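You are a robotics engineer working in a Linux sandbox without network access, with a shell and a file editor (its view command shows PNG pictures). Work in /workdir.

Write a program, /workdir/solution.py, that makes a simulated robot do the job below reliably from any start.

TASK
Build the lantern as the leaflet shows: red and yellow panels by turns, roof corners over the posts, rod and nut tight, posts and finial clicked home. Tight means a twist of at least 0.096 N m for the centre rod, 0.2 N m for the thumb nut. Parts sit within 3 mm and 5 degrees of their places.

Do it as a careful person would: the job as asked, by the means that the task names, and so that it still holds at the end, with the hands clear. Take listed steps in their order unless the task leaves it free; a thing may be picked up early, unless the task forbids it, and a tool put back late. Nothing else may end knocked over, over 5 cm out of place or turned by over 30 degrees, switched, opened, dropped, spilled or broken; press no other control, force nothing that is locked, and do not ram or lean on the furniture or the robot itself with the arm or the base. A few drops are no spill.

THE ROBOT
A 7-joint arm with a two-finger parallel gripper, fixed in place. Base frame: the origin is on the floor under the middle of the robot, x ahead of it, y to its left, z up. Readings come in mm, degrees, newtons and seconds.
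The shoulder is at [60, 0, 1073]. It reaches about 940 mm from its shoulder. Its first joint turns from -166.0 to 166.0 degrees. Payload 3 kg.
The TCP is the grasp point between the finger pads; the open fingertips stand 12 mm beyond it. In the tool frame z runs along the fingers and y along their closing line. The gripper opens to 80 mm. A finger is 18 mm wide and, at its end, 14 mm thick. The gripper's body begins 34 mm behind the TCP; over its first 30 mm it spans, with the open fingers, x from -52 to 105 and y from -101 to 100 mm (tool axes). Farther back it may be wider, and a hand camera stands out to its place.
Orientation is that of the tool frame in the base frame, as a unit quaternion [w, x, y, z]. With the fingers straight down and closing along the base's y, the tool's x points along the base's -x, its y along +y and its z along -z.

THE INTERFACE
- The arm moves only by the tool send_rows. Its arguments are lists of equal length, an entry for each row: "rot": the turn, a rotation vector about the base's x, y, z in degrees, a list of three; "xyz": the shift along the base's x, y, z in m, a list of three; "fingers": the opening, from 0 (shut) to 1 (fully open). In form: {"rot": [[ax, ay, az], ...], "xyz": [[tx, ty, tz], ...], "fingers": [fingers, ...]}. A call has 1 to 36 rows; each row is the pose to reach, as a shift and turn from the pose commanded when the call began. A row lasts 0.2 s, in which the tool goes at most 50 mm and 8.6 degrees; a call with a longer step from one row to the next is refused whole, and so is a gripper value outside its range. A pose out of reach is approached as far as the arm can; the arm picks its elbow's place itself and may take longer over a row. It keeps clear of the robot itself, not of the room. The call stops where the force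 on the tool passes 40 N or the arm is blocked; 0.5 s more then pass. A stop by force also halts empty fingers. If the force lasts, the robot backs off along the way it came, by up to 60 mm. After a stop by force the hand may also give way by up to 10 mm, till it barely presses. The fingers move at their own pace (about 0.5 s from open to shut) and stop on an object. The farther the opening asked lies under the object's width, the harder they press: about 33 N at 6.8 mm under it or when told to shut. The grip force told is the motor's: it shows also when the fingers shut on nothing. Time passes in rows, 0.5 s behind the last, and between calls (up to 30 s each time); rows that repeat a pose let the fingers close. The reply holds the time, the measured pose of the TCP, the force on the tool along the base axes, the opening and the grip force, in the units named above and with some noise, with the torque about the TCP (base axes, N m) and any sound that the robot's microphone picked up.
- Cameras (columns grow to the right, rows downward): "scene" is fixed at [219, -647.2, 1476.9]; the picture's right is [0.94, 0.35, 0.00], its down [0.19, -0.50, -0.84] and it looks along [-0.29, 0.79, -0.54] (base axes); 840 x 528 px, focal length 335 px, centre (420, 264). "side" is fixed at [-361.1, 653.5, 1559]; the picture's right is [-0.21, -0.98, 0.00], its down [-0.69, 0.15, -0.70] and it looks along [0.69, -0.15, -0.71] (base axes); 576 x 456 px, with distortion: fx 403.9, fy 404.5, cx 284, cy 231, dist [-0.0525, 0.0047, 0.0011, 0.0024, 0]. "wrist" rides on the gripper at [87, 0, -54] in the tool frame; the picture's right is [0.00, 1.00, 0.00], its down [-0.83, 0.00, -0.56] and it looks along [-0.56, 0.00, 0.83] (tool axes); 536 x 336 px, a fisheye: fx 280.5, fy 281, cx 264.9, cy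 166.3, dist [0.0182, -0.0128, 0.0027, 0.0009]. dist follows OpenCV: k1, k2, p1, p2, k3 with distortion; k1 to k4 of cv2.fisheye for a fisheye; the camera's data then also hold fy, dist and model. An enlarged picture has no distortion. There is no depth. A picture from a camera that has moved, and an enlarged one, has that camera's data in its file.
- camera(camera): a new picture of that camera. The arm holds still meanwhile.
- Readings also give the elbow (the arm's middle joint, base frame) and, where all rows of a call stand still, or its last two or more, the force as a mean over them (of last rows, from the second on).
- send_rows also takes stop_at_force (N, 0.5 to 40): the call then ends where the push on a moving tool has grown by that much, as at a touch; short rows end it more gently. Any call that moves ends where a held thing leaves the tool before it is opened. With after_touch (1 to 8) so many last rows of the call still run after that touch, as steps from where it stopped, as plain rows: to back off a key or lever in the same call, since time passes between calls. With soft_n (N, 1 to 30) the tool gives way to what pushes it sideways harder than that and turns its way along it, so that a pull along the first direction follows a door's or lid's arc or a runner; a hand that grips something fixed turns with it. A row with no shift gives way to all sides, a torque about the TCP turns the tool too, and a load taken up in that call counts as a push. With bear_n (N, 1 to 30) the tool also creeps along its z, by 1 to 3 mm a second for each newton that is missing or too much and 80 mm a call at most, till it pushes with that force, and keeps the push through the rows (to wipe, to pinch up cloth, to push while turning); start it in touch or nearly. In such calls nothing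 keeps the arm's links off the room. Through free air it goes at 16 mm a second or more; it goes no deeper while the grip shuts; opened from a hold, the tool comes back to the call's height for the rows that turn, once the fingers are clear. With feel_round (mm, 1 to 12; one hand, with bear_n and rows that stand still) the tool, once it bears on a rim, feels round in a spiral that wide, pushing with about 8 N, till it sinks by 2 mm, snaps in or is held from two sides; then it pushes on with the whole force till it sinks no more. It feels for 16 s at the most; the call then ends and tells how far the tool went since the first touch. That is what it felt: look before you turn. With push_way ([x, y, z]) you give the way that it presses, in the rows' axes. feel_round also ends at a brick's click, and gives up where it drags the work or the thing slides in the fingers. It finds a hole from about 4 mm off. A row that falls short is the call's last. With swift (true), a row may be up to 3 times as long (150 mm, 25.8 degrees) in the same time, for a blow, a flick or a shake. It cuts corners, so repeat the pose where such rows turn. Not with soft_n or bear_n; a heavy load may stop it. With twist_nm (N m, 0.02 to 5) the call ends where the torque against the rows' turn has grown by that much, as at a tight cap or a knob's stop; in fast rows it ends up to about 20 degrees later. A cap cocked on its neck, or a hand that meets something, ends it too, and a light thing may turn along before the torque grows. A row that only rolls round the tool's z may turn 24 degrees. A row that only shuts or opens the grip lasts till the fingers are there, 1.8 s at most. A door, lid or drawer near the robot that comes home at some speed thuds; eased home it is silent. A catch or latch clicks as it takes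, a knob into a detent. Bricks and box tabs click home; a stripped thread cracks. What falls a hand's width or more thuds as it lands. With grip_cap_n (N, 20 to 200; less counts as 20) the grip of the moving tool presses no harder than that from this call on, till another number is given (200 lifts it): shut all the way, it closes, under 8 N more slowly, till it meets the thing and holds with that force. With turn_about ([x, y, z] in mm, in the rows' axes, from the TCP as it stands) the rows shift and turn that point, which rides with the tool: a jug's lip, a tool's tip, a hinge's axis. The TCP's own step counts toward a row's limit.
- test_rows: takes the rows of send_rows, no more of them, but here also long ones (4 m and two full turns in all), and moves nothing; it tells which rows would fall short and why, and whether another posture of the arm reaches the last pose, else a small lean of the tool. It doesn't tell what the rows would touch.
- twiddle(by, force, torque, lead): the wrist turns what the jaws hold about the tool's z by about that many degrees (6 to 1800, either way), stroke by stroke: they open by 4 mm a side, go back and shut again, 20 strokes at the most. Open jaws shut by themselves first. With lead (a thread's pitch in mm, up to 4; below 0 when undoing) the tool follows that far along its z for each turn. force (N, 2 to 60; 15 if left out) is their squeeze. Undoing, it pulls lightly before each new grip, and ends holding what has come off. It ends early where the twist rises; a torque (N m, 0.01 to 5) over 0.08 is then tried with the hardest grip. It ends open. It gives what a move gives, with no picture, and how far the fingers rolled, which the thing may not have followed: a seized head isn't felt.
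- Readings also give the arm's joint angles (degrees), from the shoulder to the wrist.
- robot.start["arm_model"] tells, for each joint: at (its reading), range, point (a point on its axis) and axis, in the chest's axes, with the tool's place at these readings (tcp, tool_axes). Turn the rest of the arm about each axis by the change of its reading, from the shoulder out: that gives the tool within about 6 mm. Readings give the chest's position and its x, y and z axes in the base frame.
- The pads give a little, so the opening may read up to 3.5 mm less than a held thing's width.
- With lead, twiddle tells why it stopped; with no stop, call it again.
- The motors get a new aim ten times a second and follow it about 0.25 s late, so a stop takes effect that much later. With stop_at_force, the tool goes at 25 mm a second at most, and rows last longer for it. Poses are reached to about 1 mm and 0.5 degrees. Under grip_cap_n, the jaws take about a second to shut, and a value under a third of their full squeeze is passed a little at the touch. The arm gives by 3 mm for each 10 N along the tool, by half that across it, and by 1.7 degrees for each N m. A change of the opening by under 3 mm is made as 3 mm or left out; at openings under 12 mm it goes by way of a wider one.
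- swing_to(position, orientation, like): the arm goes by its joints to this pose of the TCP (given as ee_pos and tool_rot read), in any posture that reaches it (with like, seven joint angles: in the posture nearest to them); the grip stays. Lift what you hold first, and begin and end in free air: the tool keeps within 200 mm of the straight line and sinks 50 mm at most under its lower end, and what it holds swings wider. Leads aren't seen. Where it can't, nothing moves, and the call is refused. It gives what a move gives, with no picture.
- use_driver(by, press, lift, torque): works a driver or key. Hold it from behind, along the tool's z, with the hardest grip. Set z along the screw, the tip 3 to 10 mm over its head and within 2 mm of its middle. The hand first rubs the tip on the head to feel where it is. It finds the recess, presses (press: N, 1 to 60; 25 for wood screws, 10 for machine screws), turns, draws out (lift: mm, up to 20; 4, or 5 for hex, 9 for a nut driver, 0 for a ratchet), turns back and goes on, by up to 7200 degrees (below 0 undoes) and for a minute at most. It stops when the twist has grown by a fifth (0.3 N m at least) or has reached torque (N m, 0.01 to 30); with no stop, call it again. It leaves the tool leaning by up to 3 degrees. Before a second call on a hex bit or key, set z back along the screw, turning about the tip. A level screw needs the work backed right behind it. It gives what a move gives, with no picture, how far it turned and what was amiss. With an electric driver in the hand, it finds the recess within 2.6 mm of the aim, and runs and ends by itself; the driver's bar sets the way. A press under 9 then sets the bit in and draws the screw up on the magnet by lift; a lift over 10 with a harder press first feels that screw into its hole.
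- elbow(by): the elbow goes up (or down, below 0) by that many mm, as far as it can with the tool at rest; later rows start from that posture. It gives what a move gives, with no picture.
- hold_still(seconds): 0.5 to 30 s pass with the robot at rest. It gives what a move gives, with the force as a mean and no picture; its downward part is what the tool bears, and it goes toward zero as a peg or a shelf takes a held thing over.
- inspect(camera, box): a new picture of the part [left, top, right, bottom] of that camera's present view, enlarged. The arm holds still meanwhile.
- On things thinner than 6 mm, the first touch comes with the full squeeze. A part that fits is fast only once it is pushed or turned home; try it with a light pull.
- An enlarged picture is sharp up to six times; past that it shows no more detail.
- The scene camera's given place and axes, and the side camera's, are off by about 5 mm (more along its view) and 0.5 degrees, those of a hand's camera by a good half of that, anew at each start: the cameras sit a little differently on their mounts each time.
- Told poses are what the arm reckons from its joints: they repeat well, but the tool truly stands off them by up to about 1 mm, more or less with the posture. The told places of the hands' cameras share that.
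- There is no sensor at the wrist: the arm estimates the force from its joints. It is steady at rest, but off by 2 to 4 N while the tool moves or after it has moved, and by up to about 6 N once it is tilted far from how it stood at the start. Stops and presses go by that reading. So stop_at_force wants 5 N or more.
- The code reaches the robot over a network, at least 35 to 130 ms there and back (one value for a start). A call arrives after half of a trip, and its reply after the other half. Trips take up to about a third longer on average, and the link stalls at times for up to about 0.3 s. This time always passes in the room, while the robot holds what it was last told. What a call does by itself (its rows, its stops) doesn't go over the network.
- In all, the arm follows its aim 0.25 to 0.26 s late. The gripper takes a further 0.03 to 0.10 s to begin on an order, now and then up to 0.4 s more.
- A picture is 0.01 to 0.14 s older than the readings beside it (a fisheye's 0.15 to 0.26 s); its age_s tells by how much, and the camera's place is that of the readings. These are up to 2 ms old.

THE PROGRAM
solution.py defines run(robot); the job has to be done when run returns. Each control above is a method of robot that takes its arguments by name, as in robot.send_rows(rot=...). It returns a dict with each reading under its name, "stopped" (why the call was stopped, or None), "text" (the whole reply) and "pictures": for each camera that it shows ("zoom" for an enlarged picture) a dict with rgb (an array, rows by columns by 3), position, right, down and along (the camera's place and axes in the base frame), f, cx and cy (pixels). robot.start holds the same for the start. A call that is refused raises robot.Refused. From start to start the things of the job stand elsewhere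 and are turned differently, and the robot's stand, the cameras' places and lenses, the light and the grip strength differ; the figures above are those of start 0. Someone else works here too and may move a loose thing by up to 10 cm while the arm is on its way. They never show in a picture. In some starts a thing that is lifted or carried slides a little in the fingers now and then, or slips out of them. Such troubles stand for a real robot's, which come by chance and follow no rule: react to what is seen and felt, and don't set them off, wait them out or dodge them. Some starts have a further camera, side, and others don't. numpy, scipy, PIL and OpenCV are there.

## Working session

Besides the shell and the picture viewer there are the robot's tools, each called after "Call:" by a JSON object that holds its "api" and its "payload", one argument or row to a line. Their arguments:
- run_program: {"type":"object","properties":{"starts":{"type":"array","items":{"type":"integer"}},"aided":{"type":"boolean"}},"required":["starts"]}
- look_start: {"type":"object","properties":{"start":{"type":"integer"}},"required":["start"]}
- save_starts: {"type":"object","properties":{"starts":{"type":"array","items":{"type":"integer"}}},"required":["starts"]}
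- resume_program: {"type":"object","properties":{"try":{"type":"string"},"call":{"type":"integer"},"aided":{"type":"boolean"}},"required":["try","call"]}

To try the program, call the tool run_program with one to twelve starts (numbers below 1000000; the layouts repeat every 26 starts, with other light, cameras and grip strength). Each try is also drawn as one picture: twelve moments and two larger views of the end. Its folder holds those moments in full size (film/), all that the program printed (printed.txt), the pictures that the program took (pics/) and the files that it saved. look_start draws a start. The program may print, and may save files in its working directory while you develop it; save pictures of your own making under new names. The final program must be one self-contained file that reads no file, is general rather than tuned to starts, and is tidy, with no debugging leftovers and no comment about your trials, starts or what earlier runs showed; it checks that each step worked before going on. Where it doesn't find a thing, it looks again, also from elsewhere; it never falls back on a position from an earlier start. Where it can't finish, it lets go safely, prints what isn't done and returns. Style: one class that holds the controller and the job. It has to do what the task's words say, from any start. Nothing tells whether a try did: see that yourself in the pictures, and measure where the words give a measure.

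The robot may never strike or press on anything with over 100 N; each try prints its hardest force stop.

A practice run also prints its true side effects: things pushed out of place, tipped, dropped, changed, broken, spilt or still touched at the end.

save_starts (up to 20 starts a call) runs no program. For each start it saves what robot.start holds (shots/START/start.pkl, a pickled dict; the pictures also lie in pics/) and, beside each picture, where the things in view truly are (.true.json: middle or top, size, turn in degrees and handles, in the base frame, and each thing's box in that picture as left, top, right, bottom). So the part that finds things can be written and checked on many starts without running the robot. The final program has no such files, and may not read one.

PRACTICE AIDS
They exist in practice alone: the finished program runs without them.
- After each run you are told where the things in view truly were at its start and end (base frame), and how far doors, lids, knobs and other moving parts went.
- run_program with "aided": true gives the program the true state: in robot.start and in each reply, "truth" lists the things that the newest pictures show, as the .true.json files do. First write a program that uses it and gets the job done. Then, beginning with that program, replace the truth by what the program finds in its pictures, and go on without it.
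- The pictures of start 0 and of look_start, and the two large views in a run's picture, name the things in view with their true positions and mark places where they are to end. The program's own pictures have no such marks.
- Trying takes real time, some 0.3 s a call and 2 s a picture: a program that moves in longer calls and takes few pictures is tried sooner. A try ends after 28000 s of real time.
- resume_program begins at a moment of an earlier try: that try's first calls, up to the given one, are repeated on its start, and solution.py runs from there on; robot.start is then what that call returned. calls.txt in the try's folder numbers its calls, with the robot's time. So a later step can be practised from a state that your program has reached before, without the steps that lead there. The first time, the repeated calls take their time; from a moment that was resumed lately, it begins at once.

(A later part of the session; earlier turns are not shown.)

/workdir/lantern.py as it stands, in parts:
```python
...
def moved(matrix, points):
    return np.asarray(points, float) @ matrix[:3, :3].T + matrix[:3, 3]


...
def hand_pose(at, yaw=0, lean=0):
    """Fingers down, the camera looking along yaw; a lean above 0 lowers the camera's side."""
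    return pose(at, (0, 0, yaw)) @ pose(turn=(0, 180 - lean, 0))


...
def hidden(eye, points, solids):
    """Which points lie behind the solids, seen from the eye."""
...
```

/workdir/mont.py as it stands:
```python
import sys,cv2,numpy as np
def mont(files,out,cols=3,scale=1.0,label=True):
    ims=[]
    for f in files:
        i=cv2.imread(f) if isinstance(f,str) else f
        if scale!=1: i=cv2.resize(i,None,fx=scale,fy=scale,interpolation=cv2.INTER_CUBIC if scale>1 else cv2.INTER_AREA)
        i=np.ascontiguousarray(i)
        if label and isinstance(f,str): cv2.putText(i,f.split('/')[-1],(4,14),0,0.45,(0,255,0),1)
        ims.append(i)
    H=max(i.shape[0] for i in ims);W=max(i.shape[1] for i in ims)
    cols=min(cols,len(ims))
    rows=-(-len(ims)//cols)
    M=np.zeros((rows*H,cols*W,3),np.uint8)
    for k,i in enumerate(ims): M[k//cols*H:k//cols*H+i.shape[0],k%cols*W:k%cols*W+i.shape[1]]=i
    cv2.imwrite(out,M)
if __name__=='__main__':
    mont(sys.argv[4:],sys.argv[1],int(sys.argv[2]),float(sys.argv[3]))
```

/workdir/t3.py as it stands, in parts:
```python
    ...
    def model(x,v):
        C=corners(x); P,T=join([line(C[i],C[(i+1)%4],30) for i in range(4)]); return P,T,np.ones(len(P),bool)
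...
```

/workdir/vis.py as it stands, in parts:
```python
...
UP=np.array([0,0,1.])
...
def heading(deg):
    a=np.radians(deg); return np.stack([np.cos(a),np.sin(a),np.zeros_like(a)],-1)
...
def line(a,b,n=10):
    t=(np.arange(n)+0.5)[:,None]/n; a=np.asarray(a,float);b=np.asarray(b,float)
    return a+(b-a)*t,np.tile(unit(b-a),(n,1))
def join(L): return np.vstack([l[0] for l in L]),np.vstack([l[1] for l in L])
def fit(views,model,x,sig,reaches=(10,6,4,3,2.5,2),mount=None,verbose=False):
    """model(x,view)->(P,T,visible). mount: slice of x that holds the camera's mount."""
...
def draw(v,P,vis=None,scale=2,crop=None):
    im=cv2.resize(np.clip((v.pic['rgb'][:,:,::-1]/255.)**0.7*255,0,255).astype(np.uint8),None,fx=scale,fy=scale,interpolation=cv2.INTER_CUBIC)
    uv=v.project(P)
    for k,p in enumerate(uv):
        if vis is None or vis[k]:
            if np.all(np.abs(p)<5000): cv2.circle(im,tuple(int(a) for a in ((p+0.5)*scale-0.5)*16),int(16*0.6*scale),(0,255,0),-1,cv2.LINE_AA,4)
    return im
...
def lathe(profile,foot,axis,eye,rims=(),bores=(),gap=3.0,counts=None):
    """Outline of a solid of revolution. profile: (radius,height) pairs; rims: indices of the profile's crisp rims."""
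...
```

View /workdir/v/a.png

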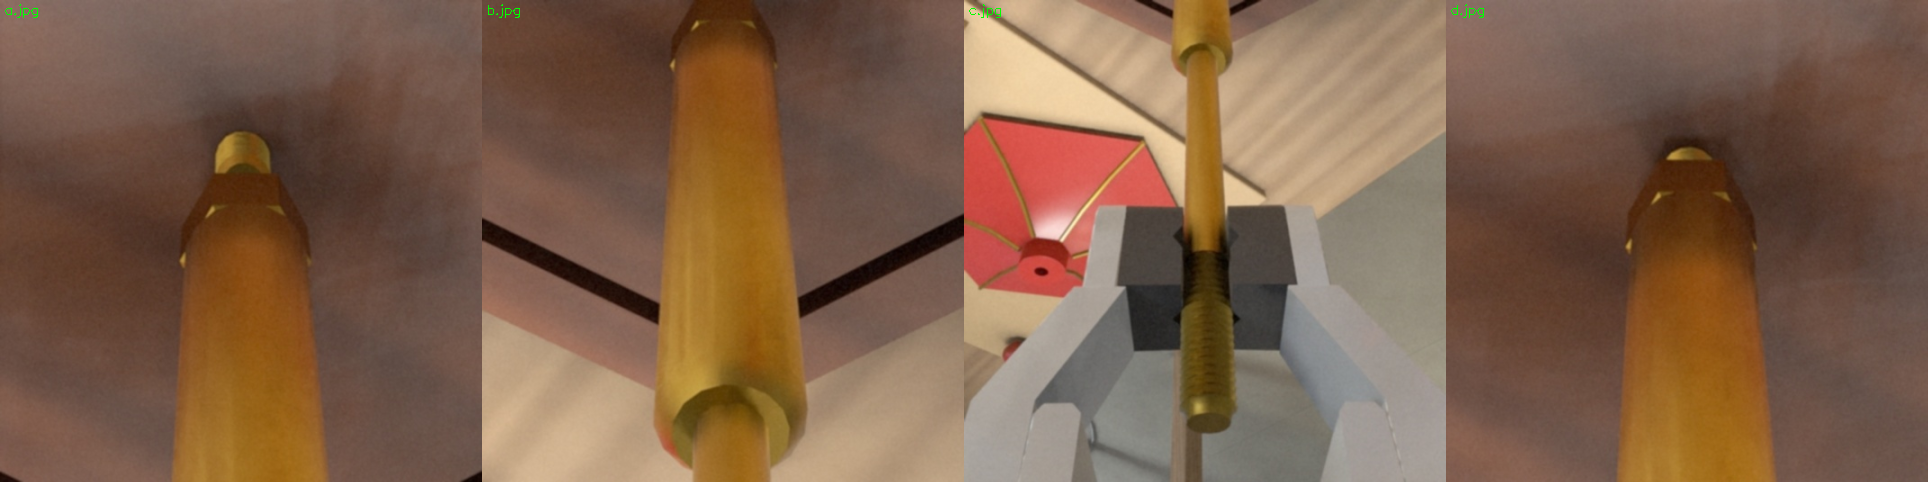

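```bash
cd /workdir && cat > pf.py <<'E'
import pickle,cv2,numpy as np
import vis,lantern as LN
from vis import lathe,join,line,circle,heading,UP,unit
from mont import mont
np.set_printoptions(precision=2,suppress=True,linewidth=200)
class W(vis.View):
    def __init__(s,v,frame=np.eye(4)):
        s.v=v; s.img=v.image.astype(np.float32); s.pic={'rgb':v.image}; s.F=frame; s.eye=LN.moved(np.linalg.inv(frame),v.camera[:3,3])
    def project(s,P): return LN.project(s.v,LN.moved(s.F,P))
    def free(s,P): return ~LN.hidden(s.v.camera[:3,3],LN.moved(s.F,P),s.v.hand)
def go(V,model,x,sig,re=(10,8,6,4,3,2,2),out='v/a.png'):
    x,q,sd=vis.fit(V,model,x,sig,re,verbose=True); print(x,'\nsd',sd)
    mont([vis.draw(v,*model(x,v)[::2],1) for v in V],out,4,0.9); return x
E
cat > t6.py <<'E'
from pf import *
V=[pickle.load(open(f'runs/019_start0/{n}.view','rb')) for n in 'abcd']
V=[W(v,v.tool@LN.inv(LN.hand_pose((0,0,180)))) for v in V]
f=pickle.load(open('runs/018_start0/fit003.pkl','rb'))
def rod(x,v):
    r,h,h1,r1,rs,hs,rp,h2,rt,H,rh,ang,hh=x[4:]; foot=np.array([x[0],x[1],0]); ax=np.array([x[2]/180,x[3]/180,1]); foot=foot-180*ax*[1,1,0]
    P,T,ok=lathe([(r,14),(r,h),(r1,h1),(rs,h1),(rs,hs),(rp,hs),(rp,h2),(rt,H)],foot,ax,v.eye,(2,4,7),counts=[24,2,0,24,0,10,2])
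    C=foot+rh*heading(ang+60*np.arange(7)); P2,T2=join([line(C[i],C[i+1],6) for i in range(6)]); ok2=np.repeat([np.cross(C[i+1]-C[i],UP)@(v.eye-C[i])>0 for i in range(6)],6)
    P=np.vstack([P,P2]); return P,np.vstack([T,T2]),np.r_[ok,ok2]&v.free(P)
for a in (0,30):
  x=go(V,rod,[0,0,0,0,7.8,108,111,5.5,3.4,178,4,198.8,3,200,8.66,a,10],[1,.5,.7,.7,1,5,5,1,1,5,1,2,1,2,.5,10,0],(16,12,8,6,4,3,2,2))
E
python3 t6.py
```

```text
fit q 0.83 rms 0.41
[ -0.5   -0.04   0.29  -0.09   7.92 107.24 113.01   5.23   3.75 177.78   3.91 198.12   2.93 201.     8.82   3.74  10.  ] 
sd [0.61 0.04 0.55 0.07 0.05 1.09 0.77 0.09 0.06 0.49 0.09 0.94 0.08 0.3  0.45 2.45 0.  ]
fit q 0.87 rms 0.43
[ -0.16  -0.02   0.1   -0.06   7.96 106.46 112.79   5.21   3.77 177.54   3.9  198.14   2.94 200.86   8.58  28.73  10.  ] 
sd [0.54 0.04 0.53 0.06 0.03 0.96 0.58 0.09 0.06 0.45 0.09 1.07 0.08 0.28 0.16 1.18 0.  ]
```

View /workdir/v/a.png

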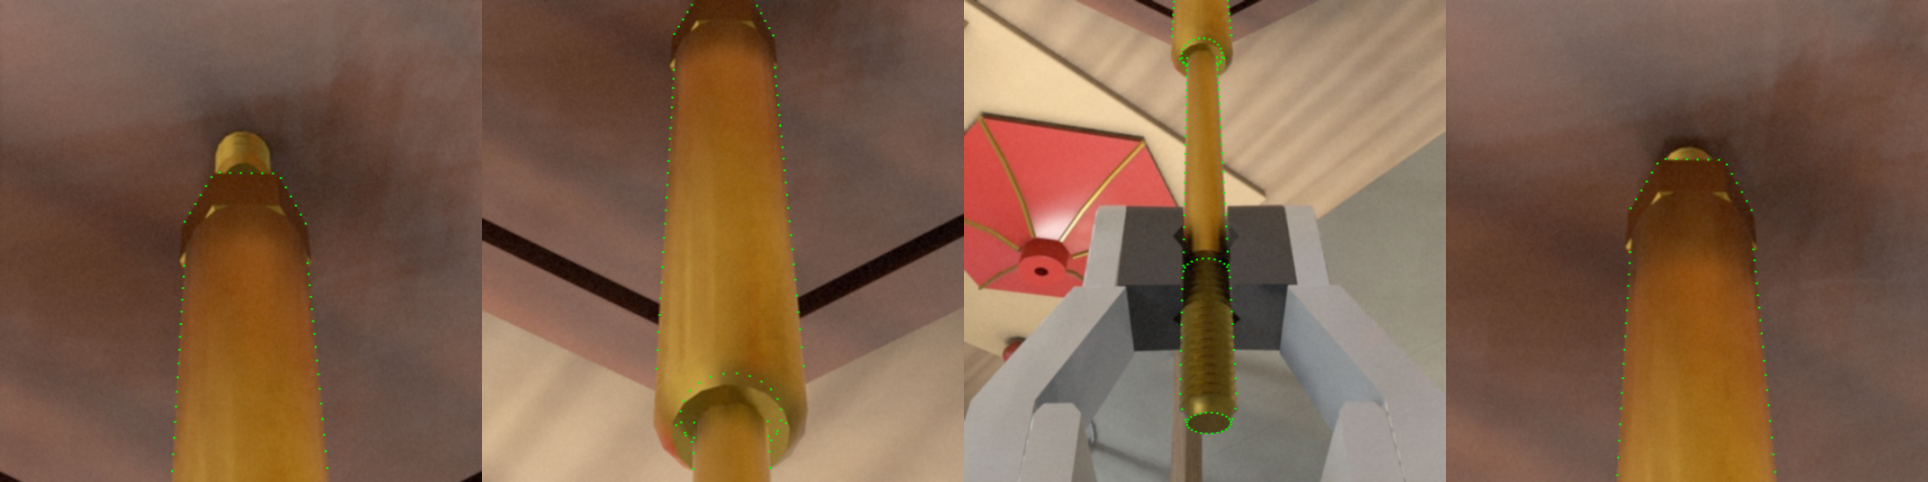

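```bash
cd /workdir; ls; wc -l src/*.py dbg.py; cat build.sh; cat src/a_geo.py src/b_shapes.py src/b2_handling.py
```

```text
__pycache__
build.sh
cs.py
dbg.py
dev.py
lantern.py
lay.py
mont.py
pf.py
pics
runs
shots
show.py
solution.py
src
start0
t1.py
t2.py
t3.py
t4.py
t5.py
t6.py
v
vis.py
  139 src/a_geo.py
   20 src/b2_handling.py
  141 src/b_shapes.py
  171 src/c_sight.py
  302 src/d_class.py
   69 src/e_job.py
    0 src/f_steps.py
   52 dbg.py
  894 total
cd /workdir && cat src/a_geo.py src/b_shapes.py src/b2_handling.py src/c_sight.py src/d_class.py src/e_job.py src/f_steps.py > lantern.py && python3 -m pyflakes lantern.py 2>/dev/null; python3 -c "import lantern"
"""Builds the six-sided lantern of the leaflet.

The wrist camera finds every part by its colour and measures it by fitting its outline.
Each part is then picked, measured again in the fingers, fitted, and checked in its place.
Lengths are in mm and angles in degrees; a pose is a 4 x 4 matrix.
"""
from types import SimpleNamespace

import cv2
import numpy as np
from numpy.linalg import inv, norm
from scipy.spatial.transform import Rotation

UP = np.array([0.0, 0.0, 1.0])


# ---------------------------------------------------------------- poses

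def pose(at=(0, 0, 0), turn=(0, 0, 0)):
    """The pose at a place, turned by a rotation vector."""
    matrix = np.eye(4)
    matrix[:3, :3] = Rotation.from_rotvec(turn, degrees=True).as_matrix()
    matrix[:3, 3] = at
    return matrix


def turn_of(matrix):
    return Rotation.from_matrix(matrix[:3, :3]).as_rotvec(degrees=True)


def spin(angle):
    return pose(turn=(0, 0, angle))


def raised(matrix, height):
    return pose(height * UP) @ matrix


def moved(matrix, points):
    return np.asarray(points, float) @ matrix[:3, :3].T + matrix[:3, 3]


def unit(vector):
    return vector / (norm(vector, axis=-1, keepdims=True) + 1e-12)


def heading(angle):
    angle = np.radians(angle)
    return np.stack([np.cos(angle), np.sin(angle), np.zeros_like(angle)], -1)


def bearing(vector):
    return np.degrees(np.arctan2(vector[1], vector[0]))


def tilt_of(matrix):
    return np.degrees(np.arccos(np.clip(matrix[2, 2], -1, 1)))


def apart(one, other):
    """The level distance between two poses."""
    return norm(one[:2, 3] - other[:2, 3])


def hand_pose(at, yaw=0, lean=0):
    """Fingers down, the camera looking along yaw; a lean above 0 lowers the camera's side."""
    return pose(at, (0, 0, yaw)) @ pose(turn=(0, 180 - lean, 0))


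def ramp(value, low, high):
    return np.clip((value - low) / (high - low), 0, 1)


# ---------------------------------------------------------------- solids

def block(middle, size, turn=(0, 0, 0)):
    return pose(middle, turn), np.array(size) / 2, False


def drum(radius, low, high, at=(0, 0, 0)):
    return pose(at + UP * (low + high) / 2), np.array([radius, radius, (high - low) / 2]), True


def prism(radius, low, high):
    """A six-sided prism with a corner on x."""
    size = (radius, radius * 3 ** 0.5, high - low)
    return [block(UP * (low + high) / 2, size, (0, 0, angle)) for angle in (0, 60, 120)]


def placed(matrix, solids):
    return [(matrix @ frame, half, is_round) for frame, half, is_round in solids]


def distances(points, solids):
    """How far each point lies outside the solids (below 0 inside)."""
    nearest = np.full(len(points), np.inf)
    for frame, half, is_round in solids:
        local = np.abs((points - frame[:3, 3]) @ frame[:3, :3])
        if is_round:
            over = np.stack([np.hypot(local[:, 0], local[:, 1]), local[:, 2]], 1) - half[1:]
        else:
            over = local - half
        gap = norm(np.maximum(over, 0), axis=1) + np.minimum(over.max(1), 0)
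        nearest = np.minimum(nearest, gap)
    return nearest


def skin(solids, pitch):
    """Points spread over the faces of the solids."""
    points = []
    for frame, half, is_round in solids:
        steps = [np.linspace(-1, 1, int(2 * h / pitch) + 2) for h in half]
        grid = np.stack(np.meshgrid(*steps), -1).reshape(-1, 3)
        grid = grid[np.abs(grid).max(1) == 1]
        if is_round:
            grid[:, :2] /= np.maximum(norm(grid[:, :2], axis=1, keepdims=True), 1)
        points.append(moved(frame, grid * half))
    return np.vstack(points)


def hidden(eye, points, solids):
    """Which points lie behind the solids, seen from the eye."""
    covered = np.zeros(len(points), bool)
    for frame, half, is_round in solids:
        half = half - 0.3
        start = (points - frame[:3, 3]) @ frame[:3, :3]
        way = (eye - points) @ frame[:3, :3] + 1e-9
        ends = (-half - start) / way, (half - start) / way
        enter, leave = np.minimum(*ends).max(1), np.maximum(*ends).min(1)
        if is_round:
            speed = (way[:, :2] ** 2).sum(1)
            middle = -(start * way)[:, :2].sum(1) / speed
            miss = ((start + middle[:, None] * way)[:, :2] ** 2).sum(1)
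            chord = np.sqrt(np.maximum(half[0] ** 2 - miss, 0) / speed)
            enter, leave = np.maximum(enter, middle - chord), np.minimum(leave, middle + chord)
        covered |= np.maximum(enter, 0) < np.minimum(leave, 1)
    return covered


# ---------------------------------------------------------------- the hand and the parts

BASE_HEIGHT = 34.0
TRAY_HEIGHT = 8.0
SOCKET_CIRCLE = 78.0
GROOVE_CIRCLE = 67.55
CORNERS = range(0, 360, 60)
ROW = np.array([(0, y, 0) for y in range(-125, 126, 50)], float)

PALM = [block((0, 0, -49), (38, 202, 26)), block((0, 0, -88), (48, 202, 54)),
        block((-41, 0, -66), (24, 40, 36)), block((92, 0, -69), (26, 28, 24), (0, -34, 0)),
        block((55, 0, -85), (62, 12, 10), (0, -24, 0))]
ARM_SKIN = np.vstack([skin(PALM, 6), skin([block((0, 0, -135), (76, 190, 40)), drum(50, -270, -115)], 14)])


def fingers(opening):
    return [solid for side in (-1, 1) for solid in (
        block((0, side * (opening / 2 + 7.3), 1), (18, 14.6, 21)),
        block((0, side * (opening / 2 + 13), -23), (21, 26, 28)))]


def hand_skin(opening):
    return np.vstack([ARM_SKIN, skin(fingers(opening), 5)])


def line(start, end, pitch=4.0):
    """Points along an edge, each with the edge's direction."""
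    start, end = np.array(start, float), np.array(end, float)
    count = max(2, int(norm(end - start) / pitch))
    share = (np.arange(count)[:, None] + 0.5) / count
    return np.hstack([start + share * (end - start), np.tile(unit(end - start), (count, 1))])


def ring(radius, height, at=(0, 0, 0), angles=np.arange(7.5, 360, 15)):
    return np.hstack([at + radius * heading(angles) + height * UP, heading(angles + 90)])


def loop(corners, pitch=4.0):
    return np.vstack([line(a, b, pitch) for a, b in zip(corners, np.roll(corners, -1, 0))])


def sixfold(edges):
    edges = np.vstack(edges)
    return np.vstack([np.hstack([moved(spin(a), edges[:, :3]), moved(spin(a), edges[:, 3:])]) for a in CORNERS])


def shape(colour, spins, solids=(), edges=(), profile=(), rims=(), rack=()):
    """A part's model, its foot at the origin. It looks the same when turned about z by any of
    the spins. A turned part gives its profile as (radius, height) and the indices of crisp rims."""
    spans = [(r0, h0, r1, h1, np.zeros(3)) for (r0, h0), (r1, h1) in zip(profile, profile[1:]) if h1 - h0 >= 1]
    solids = [*solids, *(drum(min(r0, r1), h0, h1) for r0, h0, r1, h1, _ in spans)]
    points = skin(solids, 7)
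    low, high = points.min(0), points.max(0)
    border = np.array([22, 22, 0])
    cloud = np.random.default_rng(0).uniform(low - border, high + border, (20000, 3))
    cloud = cloud[distances(cloud, rack) > 0]
    beside = distances(cloud * (1, 1, 0), solids)
    return SimpleNamespace(
        colour=colour, spins=spins, solids=solids, spans=spans, skin=points, rack=rack,
        edges=np.vstack([*edges, *(ring(*profile[k]) for k in rims)]),
        inside=cloud[distances(cloud, solids) < -1][:96], around=cloud[(beside > 8) & (beside < 22)][:96],
        middle=(low + high) / 2, radius=norm(points - (low + high) / 2, axis=1).max())


def row_shape(part, colour, rack):
    """Six of a part, standing in a rack that runs along y."""
    solids = [solid for place in ROW for solid in placed(pose(place), part.solids)]
    row = shape(colour, (0, 180), solids, [part.edges + (*place, 0, 0, 0) for place in ROW], rack=[rack])
    row.spans = [(*span[:4], place) for span in part.spans for place in ROW]
    return row


def base_shape():
    groove = [(GROOVE_CIRCLE + x, y, BASE_HEIGHT) for x, y in ((-2.3, -28.5), (2.3, -28.5), (2.3, 28.5), (-2.3, 28.5))]
    side = line(98 * heading(0) + BASE_HEIGHT * UP, 98 * heading(60) + BASE_HEIGHT * UP, 8)
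    socket = ring(7.75, BASE_HEIGHT, (SOCKET_CIRCLE, 0, 0))
    return shape("wood", CORNERS, prism(98, 0, BASE_HEIGHT), [sixfold([side, socket, loop(moved(spin(30), groove), 6)])])


def frame_shape():
    solids = [block(5 * UP, (156, 10.5, 10), (0, 0, a)) for a in CORNERS[:3]] + [drum(14, 0, 10)]
    for a in CORNERS:
        solids += [block(GROOVE_CIRCLE * heading(a + 30) + 5 * UP, (14, 78, 10), (0, 0, a + 30)),
                   drum(12, 0, 10, SOCKET_CIRCLE * heading(a))]
    corner = (SOCKET_CIRCLE, 0, 0)
    edges = [ring(5.8, 10, corner), ring(12, 10, corner, np.linspace(-70, 70, 8))]
    for side in (-1, 1):
        bar = moved(spin(30), [(GROOVE_CIRCLE + 7 * side, y, 10) for y in (-25, 25)])
        edges += [line(*bar, 5), line((18, 5.25 * side, 10), (60, 5.25 * side, 10), 5)]
    return shape("wood", CORNERS, solids, [sixfold(edges), ring(5.5, 10)])


def roof_shape():
    solids = prism(104, 0, 7) + prism(75, 7, 13) + prism(50, 13, 21) + prism(30, 21, 30)
    eave = line(104 * heading(0) + 7 * UP, 104 * heading(60) + 7 * UP, 5)
    return shape("red", CORNERS, solids, [sixfold([eave]), ring(4.5, 48)], [(16, 34), (16, 48)], [1])


def panel_shape(colour):
    edges = [loop([(x, y, z) for x, z in ((-28, 0), (28, 0), (28, 132), (-28, 132))]) for y in (-2, 2)]
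    edges += [line((x, -2, z), (x, 2, z)) for x in (-28, 28) for z in (0, 132)]
    return shape(colour, (0, 180), [block(66 * UP, (56, 4, 132))], edges)


def leaflet_shape():
    corners = [(0, -210, 0), (300, -210, 0), (300, 210, 0), (0, 210, 0)]
    return shape("pale", (0,), [block((150, 0, -2), (300, 420, 4))], [loop(corners, 10)])


ROUND = range(0, 360, 15)
SHAPES = {
    "base": base_shape(),
    "rod": shape("brass", ROUND, profile=[(8, 0), (8, 109), (7, 110), (4, 110), (4, 198.5), (3, 200)], rims=[2, 4, 5],
                 rack=[block(14 * UP, (44, 44, 28))]),
    "lamp": shape("pale", ROUND, edges=[ring(9.4, 74.5)], profile=[(19, 0), (19, 18), (18, 18), (18, 74.5)], rims=[0, 1, 3]),
    "post": shape("red", ROUND, profile=[(7.5, 0), (7.5, 134), (4, 134), (4, 141.5), (2, 144)], rims=[0, 1, 3]),
    "red panel": panel_shape("red"),
    "yellow panel": panel_shape("yellow"),
    "frame": frame_shape(),
    "roof": roof_shape(),
    "nut": shape("brass", ROUND, edges=[ring(4.3, 13)], profile=[(14.7, 0), (14.7, 12.5)], rims=[0, 1]),
    "finial": shape("red", ROUND, edges=[ring(4.2, 0)], rims=[0, 1, 6],
                    profile=[(9, 0), (9, 10), (6, 13), (10, 17), (11.5, 22), (9.8, 26.5), (3.5, 33)]),
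    "leaflet": leaflet_shape(),
}
SHAPES["post row"] = row_shape(SHAPES["post"], "red", block(10.5 * UP, (40, 290, 21)))
SHAPES["panel row"] = row_shape(SHAPES["red panel"], "red or yellow", block(10 * UP, (76, 290, 20)))


def outline(model, eye):
    """The model's edges and, where it is turned, its contour from an eye in the model's axes."""
    edges = [model.edges]
    for r0, h0, r1, h1, foot in model.spans:
        toward = (eye - foot) * (1, 1, 0)
        cosine = (r0 + (r1 - r0) * (eye[2] - h0) / (h1 - h0)) / (norm(toward) + 1e-9)
        for side in (-1, 1) if abs(cosine) < 1 else ():
            out = unit(cosine * toward + side * np.sqrt(1 - cosine ** 2) * np.cross(UP, toward))
            edges.append(line(foot + r0 * out + h0 * UP, foot + r1 * out + h1 * UP, np.clip((h1 - h0) / 10, 0.7, 3)))
    return np.vstack(edges)


def handling(width, spare, lift, hover, wobble, grasps):
    """width: between the fingers; spare: the opening beyond it; lift: to get it free; hover: above its
    seat when it is measured; wobble: its tilt as laid out; grasps: (cost, the tool's pose on the part)."""
    return SimpleNamespace(width=width, spare=spare, lift=lift, hover=hover, wobble=wobble, grasps=grasps)


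def axial_grasps(height, leans, cost=0.1):
    return [(cost * abs(lean), hand_pose(height * UP, 0, lean)) for lean in leans]


PANEL_GRASPS = [(0.1 * abs(lean), hand_pose((-np.sign(lean) * 13, 0, 124), 0, lean)) for lean in (-32, -24, 24, 32)]
HANDLING = {
    "rod": handling(8, 16, 36, 30, 0.7, axial_grasps(180, (0, 6, 12), 0.5)),
    "lamp": handling(36, 18, 30, 212, 0, [(abs(lean) * 0.1, hand_pose(65 * UP, 0, lean) @ pose(-3 * UP)) for lean in (55, -64)]),
    "post": handling(15, 12, 30, 35, 0.7, axial_grasps(122, (0, 10, 20, 30, 38, -10, -20, -30))),
    "red panel": handling(4, 14, 30, 30, 0.7, PANEL_GRASPS),
    "yellow panel": handling(4, 14, 30, 30, 0.7, PANEL_GRASPS),
}
```

```bash
cd /workdir; cat src/c_sight.py src/e_job.py dbg.py; cat solution.py
```

```text
# ---------------------------------------------------------------- pictures

LENS = pose((87, 0, -54.3), (0, -34.21, 0)) @ spin(90)


def project(view, points):
    """The pixels at which a view shows the points."""
    x, y, z = np.moveaxis((points - view.camera[:3, 3]) @ view.camera[:3, :3], -1, 0)
    if view.fisheye is None:
        scale = 1 / np.maximum(z, 1.0)
    else:
        off_axis = np.hypot(x, y) + 1e-9
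        angle = np.arctan2(off_axis, z)
        scale = angle * np.polyval([*view.fisheye[::-1], 1], angle ** 2) / off_axis
    return np.stack([x * scale, y * scale], -1) * view.focal + view.centre


def within(view, pixels, border=3):
    return ((pixels > border) & (pixels < np.array(view.image.shape[1::-1]) - 1 - border)).all(-1)


def sample(image, pixels):
    """The image's values at a table of pixels."""
    pixels = pixels.astype(np.float32)
    return cv2.remap(image, pixels[..., 0], pixels[..., 1], cv2.INTER_LINEAR, borderMode=cv2.BORDER_REPLICATE)


def tint(image):
    """Redness and yellowness, free of brightness."""
    level = np.log(image + 4)
    return level[..., :2] - level[..., 1:]


def likeness(views, colour, masked=()):
    """Each view with how well its pixels match a colour, from 0 to 1; -1 on the fingers and the masked solids."""
    maps = []
    for view in views:
        red, yellow = np.moveaxis(tint(view.image) - view.cast, -1, 0)
        matches = {
            "red": ramp(red, 0.45, 0.7) * ramp(red - yellow, 0, 0.25),
            "brass": ramp(yellow, 0.55, 0.85) * ramp(yellow - red, 0.1, 0.3),
            "yellow": ramp(yellow, 0.42, 0.55) * ramp(yellow - red, 0.15, 0.3) * ramp(yellow, 1.3, 1.0),
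            "wood": ramp(red, 0.26, 0.34) * ramp(red, 0.8, 0.62) * ramp(yellow, 0.52, 0.4),
            "pale": ramp(red + yellow, 0.48, 0.36) * ramp(view.image[..., 1], 45, 70),
            "warm": ramp(red + yellow, 0.3, 0.4),
        }
        match = np.max([matches[name] for name in colour.split(" or ")], 0).astype(np.float32)
        for solid in [*view.hand[:4], *masked]:
            pixels = np.clip(project(view, skin([solid], 20)), -9999, 9999)
            cv2.fillConvexPoly(match, cv2.convexHull(pixels.round().astype(np.int32)), -1)
        maps.append((view, match))
    return maps


def colour_share(maps, points):
    """For each row of points, their mean likeness, lessened where they were hardly seen."""
    total = seen = 0
    for view, match in maps:
        pixels = project(view, points)
        column, row = np.moveaxis(np.clip(pixels + 0.5, 0, np.array(match.shape[::-1]) - 1).astype(int), -1, 0)
        value = np.where(within(view, pixels), match[row, column], -1)
        total, seen = total + np.maximum(value, 0).sum(-1), seen + (value >= 0).sum(-1)
    return total / np.maximum(seen, 0.4 * len(maps) * points.shape[-2])


def edge_profiles(view, pixels, normals, reach):
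    """Across each expected edge: the offsets, the steepness and the contrast at them."""
    offsets = np.arange(-reach - 1, reach + 1.1, 0.5)
    across = pixels[:, None] + offsets[:, None] * normals[:, None]
    along = normals[:, None, ::-1] * (1, -1)
    values = sum(sample(view.image, across + step * along) for step in (-1.5, 0, 1.5)) / 3
    slope = values[:, 2:] - values[:, :-2]
    relative = slope / (values[:, 1:-1] + 12)
    shade = relative.mean(2, keepdims=True)
    contrast = np.sqrt(0.6 * shade[..., 0] ** 2 + 6 * ((relative - shade) ** 2).sum(2))
    return offsets[1:-1], norm(slope, axis=2), contrast


def nearest_edges(offsets, steepness, contrast):
    """For each profile, the offset of the edge that it shows and the trust in it."""
    before, here, after = steepness[:, :-2], steepness[:, 1:-1], steepness[:, 2:]
    offsets, contrast = offsets[1:-1], contrast[:, 1:-1]
    merit = np.sqrt(contrast) * np.exp(-0.8 * (offsets / offsets[-1]) ** 2) * ((here >= before) & (here > after))
    best = np.arange(len(merit)), merit.argmax(1)
    fine = 0.25 * (before - after)[best] / np.minimum((before - 2 * here + after)[best], -1e-6)
    return offsets[best[1]] + np.clip(fine, -0.5, 0.5), ramp(contrast[best], 0.02, 0.07) * (merit[best] > 0)


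def fit_outline(views, model, start, spread, about=None, others=(), mount_spread=(0,) * 6):
    """Moves a model until its outline lies on the edges that the views show.

    spread: how far off the start may be, as a shift and a turn in the axes of the pose `about`.
    others: solids that may hide it. mount_spread: the same for the camera on its mount.
    Gives the pose, the share of the outline that was found, and the camera's correction."""
    about = pose(start[:3, 3]) if about is None else about
    spread = np.array([*spread, *mount_spread], float)
    free = np.nonzero(spread)[0]
    dice = np.random.default_rng(0)

    def where(state):
        return about @ pose(state[:3], state[3:6]) @ inv(about) @ start

    def shown(state, view, points):
        mount = view.camera @ pose(state[6:9], state[9:]) @ inv(view.camera)
        return project(view, moved(inv(mount) @ where(state), points))

    def measure(state, scatter):
        rows, part = [], where(state)
        for view in views:
            eye = view.camera[:3, 3]
            edges = outline(model, moved(inv(part), eye))
            edges = edges[within(view, shown(state, view, edges[:, :3]))]
            edges = edges[~hidden(eye, moved(part, edges[:, :3]), [*placed(part, model.solids), *view.hand, *others])]
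            if len(edges):
                pixels = shown(state, view, edges[:, :3])
                normals = unit(shown(state, view, edges[:, :3] + 0.2 * edges[:, 3:]) - pixels)[:, ::-1] * (-1, 1)
                slopes = [((shown(state + 0.01 * np.eye(12)[k], view, edges[:, :3]) - pixels) * normals).sum(1) / 0.01
                          for k in free]
                rows.append((view, pixels, normals, np.stack(slopes, 1)))
        if sum(len(row[1]) for row in rows) < 12:
            return None
        slopes = np.vstack([row[3] for row in rows])
        reach = int(np.clip(2.5 * np.percentile(norm(slopes * scatter, axis=1), 80), 3, 90))
        profiles = [edge_profiles(*row[:3], reach) for row in rows]
        return slopes, profiles[0][0], np.vstack([p[1] for p in profiles]), np.vstack([p[2] for p in profiles])

    state, support = np.zeros(12), 0.0
    for share in (1, 0.4, 0.15, 0, 0, 0):
        found = measure(state, share * spread[free])
        if found is None:
            return SimpleNamespace(pose=start, support=0.0, mount=np.eye(4))
        slopes, offsets, steepness, contrast = found
        if share:
            merit = cv2.GaussianBlur(contrast / (contrast + 0.08), (0, 0), offsets[-1] / 12, sigmaY=0.01)
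            steps = dice.normal(size=(1500, len(free))) * share * spread[free] * dice.uniform(0.3, 1.2, (1500, 1))
            index = np.clip((steps @ slopes.T - offsets[0]) * 2 + 0.5, 0, len(offsets) - 1).astype(int)
            straying = (((state[free] + steps) / spread[free]) ** 2).sum(1)
            state[free] += steps[(merit[np.arange(len(merit)), index].mean(1) - 0.002 * straying).argmax()]
            continue
        miss, trust = nearest_edges(offsets, steepness, contrast)
        step = np.zeros(len(free))
        for _ in range(6):
            weighted = slopes.T * trust / (1 + ((miss - slopes @ step) / 1.0) ** 2) ** 2 / 4
            step = np.linalg.solve(weighted @ slopes + np.diag(spread[free] ** -2),
                                   weighted @ miss - state[free] / spread[free] ** 2)
        state[free] += step
        support = np.mean((np.abs(miss - slopes @ step) < 1.2) & (trust > 0.3))
    return SimpleNamespace(pose=where(state), support=support, mount=pose(state[6:9], state[9:]))


def colour_places(maps, model, rests, places, count):
    """The poses, each a rest shifted to one of the places, that best match the model's colour."""
    scored = []
    for rest in rests:
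        kept, inside, around = places, moved(rest, model.inside), moved(rest, model.around)
        for points, limit in ((3, 8000), (12, 1500), (96, 300)):
            share = colour_share(maps, kept[:, None] + inside[:points])
            if points > 3:
                share -= 0.8 * colour_share(maps, kept[:, None] + around[:points])
            best = np.argsort(-share)[:limit]
            kept, share = kept[best], share[best]
        scored += [(value, place, rest) for value, place in zip(share, kept) if value > 0.08]
    chosen, spacing = [], 0.6 * min(model.radius, 40)
    for _, place, rest in sorted(scored, key=lambda entry: -entry[0]):
        candidate = rest.copy()
        candidate[:3, 3] += place
        if len(chosen) < count and all(norm(moved(candidate - other, model.middle)) > spacing for other in chosen):
            chosen.append(candidate)
    return chosen


    # ------------------------------------------------------------ picking and carrying

    def plan(self, part, seat):
        """A grasp of the part and its spin, which suit both where it lies and its seat."""
        way, options = HANDLING[part.kind], []
        for cost, grasp in way.grasps:
            picks = self.stances(part, part.pose, grasp, way.lift, way.width + way.spare)
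            puts = self.stances(part, self.base.pose @ seat, grasp, way.hover, way.width + 8) if picks else []
            options += [(cost + a + b, grasp, pick, put) for a, pick in picks[:4] for b, put in puts[:8]]
        for _, grasp, pick, put in sorted(options, key=lambda option: option[0])[:60]:
            there, home = part.pose @ spin(pick) @ grasp, self.base.pose @ seat @ spin(put) @ grasp
            if self.can_pass([raised(there, way.lift), there, raised(there, way.lift), raised(home, way.hover), home]):
                return spin(pick) @ grasp, put
        raise RuntimeError(f"the arm finds no way to take the {part.kind}")

    def pick(self, part, seat):
        """Takes the part and lifts it. Gives the spin at which it is to go on its seat."""
        way = HANDLING[part.kind]
        grasp, put = self.plan(part, seat)
        self.opening = way.width + way.spare
        self.travel(self.in_reach(raised(part.pose @ grasp, 50)))
        view = self.look_at(moved(part.pose, part.model.skin))
        found = self.fit([view], part, (2.5, 2.5, 0.3, way.wobble, way.wobble, 1.5))
        if found.support < 0.5:
            raise RuntimeError(f"the {part.kind} is not where it was")
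        part.pose = found.pose
        there = part.pose @ grasp
        self.move(raised(there, 30))
        if not self.move(there, stop_at_force=12):
            raise RuntimeError(f"the fingers met something at the {part.kind}")
        self.grip(0)
        self.held, self.hold = part, inv(self.tool) @ part.pose
        self.move(raised(there, way.lift), 15)
        if abs(self.width - way.width + 1) > 3:
            raise RuntimeError(f"the {part.kind} is not in the fingers")
        return put

    def measure_base(self, view, spread=(2, 2, 0.6, 0.1, 0.1, 1.5)):
        """Follows the base, and what is built on it, where it has slid."""
        found = self.fit([view], self.base, spread)
        if found.support < 0.5:
            raise RuntimeError("the base is not where it was")
        self.base.pose = found.pose
        for thing in self.things:
            if thing.seat is not None:
                thing.pose = found.pose @ thing.seat

    def measure_hold(self, view):
        """Measures how the held part sits in the fingers."""
        part = self.held
        part.pose = view.tool @ self.hold
        found = self.fit([view], part, (1.5, 0.4, 1.5, 0.4, 1.5, 0.4), about=view.tool)
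        if found.support < 0.5:
            raise RuntimeError(f"the {part.kind} has shifted in the fingers")
        part.pose, self.hold = found.pose, inv(view.tool) @ found.pose

    def present(self, seat, put):
        """Brings the held part over its seat and measures both. Gives the tool's pose with the part seated."""
        part, way = self.held, HANDLING[self.held.kind]
        self.travel(raised(self.base.pose @ seat @ spin(put) @ inv(self.hold), way.hover))
        view = self.look_at(np.vstack([moved(self.base.pose, self.base.model.edges[:, :3]),
                                       moved(self.tool @ self.hold, part.model.skin)]), 0)
        self.measure_base(view)
        self.measure_hold(view)
        return self.base.pose @ seat @ spin(put) @ inv(self.hold)

    def loose(self, kind):
        return [thing for thing in self.things if thing.kind == kind and thing.seat is None]

import sys,pickle,time,os,traceback
import lantern as LN
from lantern import *
np.set_printoptions(precision=2,suppress=True,linewidth=200)
def draw(v,items,others=()):
    im=np.ascontiguousarray(np.clip((v.image[:,:,::-1]/255.)**0.7*255,0,255).astype(np.uint8))
    for m,T in items:
        P=moved(T,outline(m,moved(inv(T),v.camera[:3,3]))[:,:3]); P=P[~hidden(v.camera[:3,3],P,[*placed(T,m.solids),*v.hand,*others])]
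        for p in project(v,P):
            if np.all(np.abs(p)<5000): cv2.circle(im,tuple(int(a) for a in p*16),12,(0,255,0),-1,cv2.LINE_AA,4)
    return im
def p6(T): return '[%s | %s]'%(' '.join('%.1f'%a for a in T[:3,3]),' '.join('%.1f'%a for a in turn_of(T)))
class Counted:
    def __init__(s,r,n=0): s.r=r; s.n=n; s.start=r.start; s.Refused=r.Refused; s.last=None; s.truth=r.start.get('truth')
    def __getattr__(s,name):
        f=getattr(s.r,name)
        def g(**k):
            s.n+=1; o=f(**k)
            if o.get('truth'): s.truth=o['truth']
            odd=[l for l in o['text'].split('\n') if not l.startswith(('t:','joints allow','ee_pos','tool_rot','ft_force','torque','gripper_w','grip_f','joint an','elbow','chest','mean force','every row','fingers rolled','strokes','picture','The picture'))]
            if odd and name not in('camera','inspect'): print('   #%d %s %s: %s'%(s.n,name,{a:b for a,b in k.items() if a not in('rot','xyz','fingers')},' / '.join(odd)[:260]))
            return o
        return g
class Dev(LanternBuilder):
    def __init__(s,robot,state=None):
        s.k=0; s.t0=time.time()
        if state is None: LanternBuilder.__init__(s,Counted(robot))
        else:
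            d=pickle.load(open('/workdir/runs/%s/%s.pkl'%state,'rb')); s.__dict__.update(d); s.robot=Counted(robot,d['calls'])
            for t in s.things: t.model=SHAPES[t.kind]
    def save(s,name):
        d={k:v for k,v in s.__dict__.items() if k not in('robot','reply','t0')}; d['calls']=s.robot.n
        pickle.dump(d,open(name+'.pkl','wb')); print('== saved',name,'call',s.robot.n,'real %.0f s'%(time.time()-s.t0),'sim',s.reply.get('t'))
    def true(s,kind,near=None):
        key={'roof':'lantern roof'}.get(kind,kind); T=[t for t in (s.robot.truth or []) if key in t['name']]
        if near is not None: T=sorted(T,key=lambda t:norm(np.array(t['centre'])-near))[:1]
        return [(t['centre'],t['yaw'],t['tilt']) for t in T]
    def fit(s,views,thing,spread,**o):
        f=LanternBuilder.fit(s,views,thing,spread,**o); s.k+=1
        d=inv(o.get('about',pose(thing.pose[:3,3])))@f.pose@inv(thing.pose)@o.get('about',pose(thing.pose[:3,3]))
        print(' fit%d #%d %s%s q=%.2f'%(s.k,s.robot.n,thing.kind,' held' if thing is s.held else '',f.support),'d',p6(d),'at',f.pose[:3,3].round(1))
        oth=s.solids(thing)+(placed(s.tool@s.hold,s.held.model.solids) if s.held and s.held is not thing else [])
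        im=draw(views[0],[(thing.model,f.pose)],oth); cv2.putText(im,'%d %s %.2f'%(s.k,thing.kind,f.support),(4,14),0,0.5,(0,255,255),1); cv2.imwrite('fit%03d.jpg'%s.k,im)
        pickle.dump(dict(views=[SimpleNamespace(**{**v.__dict__,'image':v.image.round().astype(np.uint8)}) for v in views],kind=thing.kind,pose=thing.pose,spread=spread,o=o,others=oth,result=f.pose),open('fit%03d.pkl'%s.k,'wb'))
        return f
    def search(s,kind,views,*a,**k):
        b=LanternBuilder.search(s,kind,views,*a,**k); print(' search',kind,'%.2f'%b.score,p6(b.pose) if b.pose is not None else None); return b
    def plan(s,part,seat):
        t=time.time(); n=s.robot.n; r=LanternBuilder.plan(s,part,seat)
        print(' plan',part.kind,'pick',s.posture(part.pose@r[0]).round(),'%.0f'%s.stretch(part.pose@r[0]),'put spin',r[1],'tests',s.robot.n-n,'%.1fs'%(time.time()-t)); return r
def snap(b,name,points,margin=6):
    v=b.look_at(np.array(points,float),margin); pickle.dump(v,open(name+'.view','wb')); cv2.imwrite(name+'.jpg',draw(v,[])); return v
import sys; sys.path.insert(0,'/workdir')
from dbg import *
def run(robot):
    b=Dev(robot,('018_start0','rod_over'))
    T=b.tool@b.hold
    snap(b,'a',moved(T,[(0,0,-25),(0,0,25)]),12); snap(b,'b',moved(T,[(0,0,0),(0,0,115)])); snap(b,'c',moved(T,[(0,0,100),(0,0,200)]))
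    b.move(raised(b.aim,-14)); snap(b,'d',moved(T,[(0,0,-25),(0,0,5)]),12)
    print(b.true('finial'),b.true('rod'))
```

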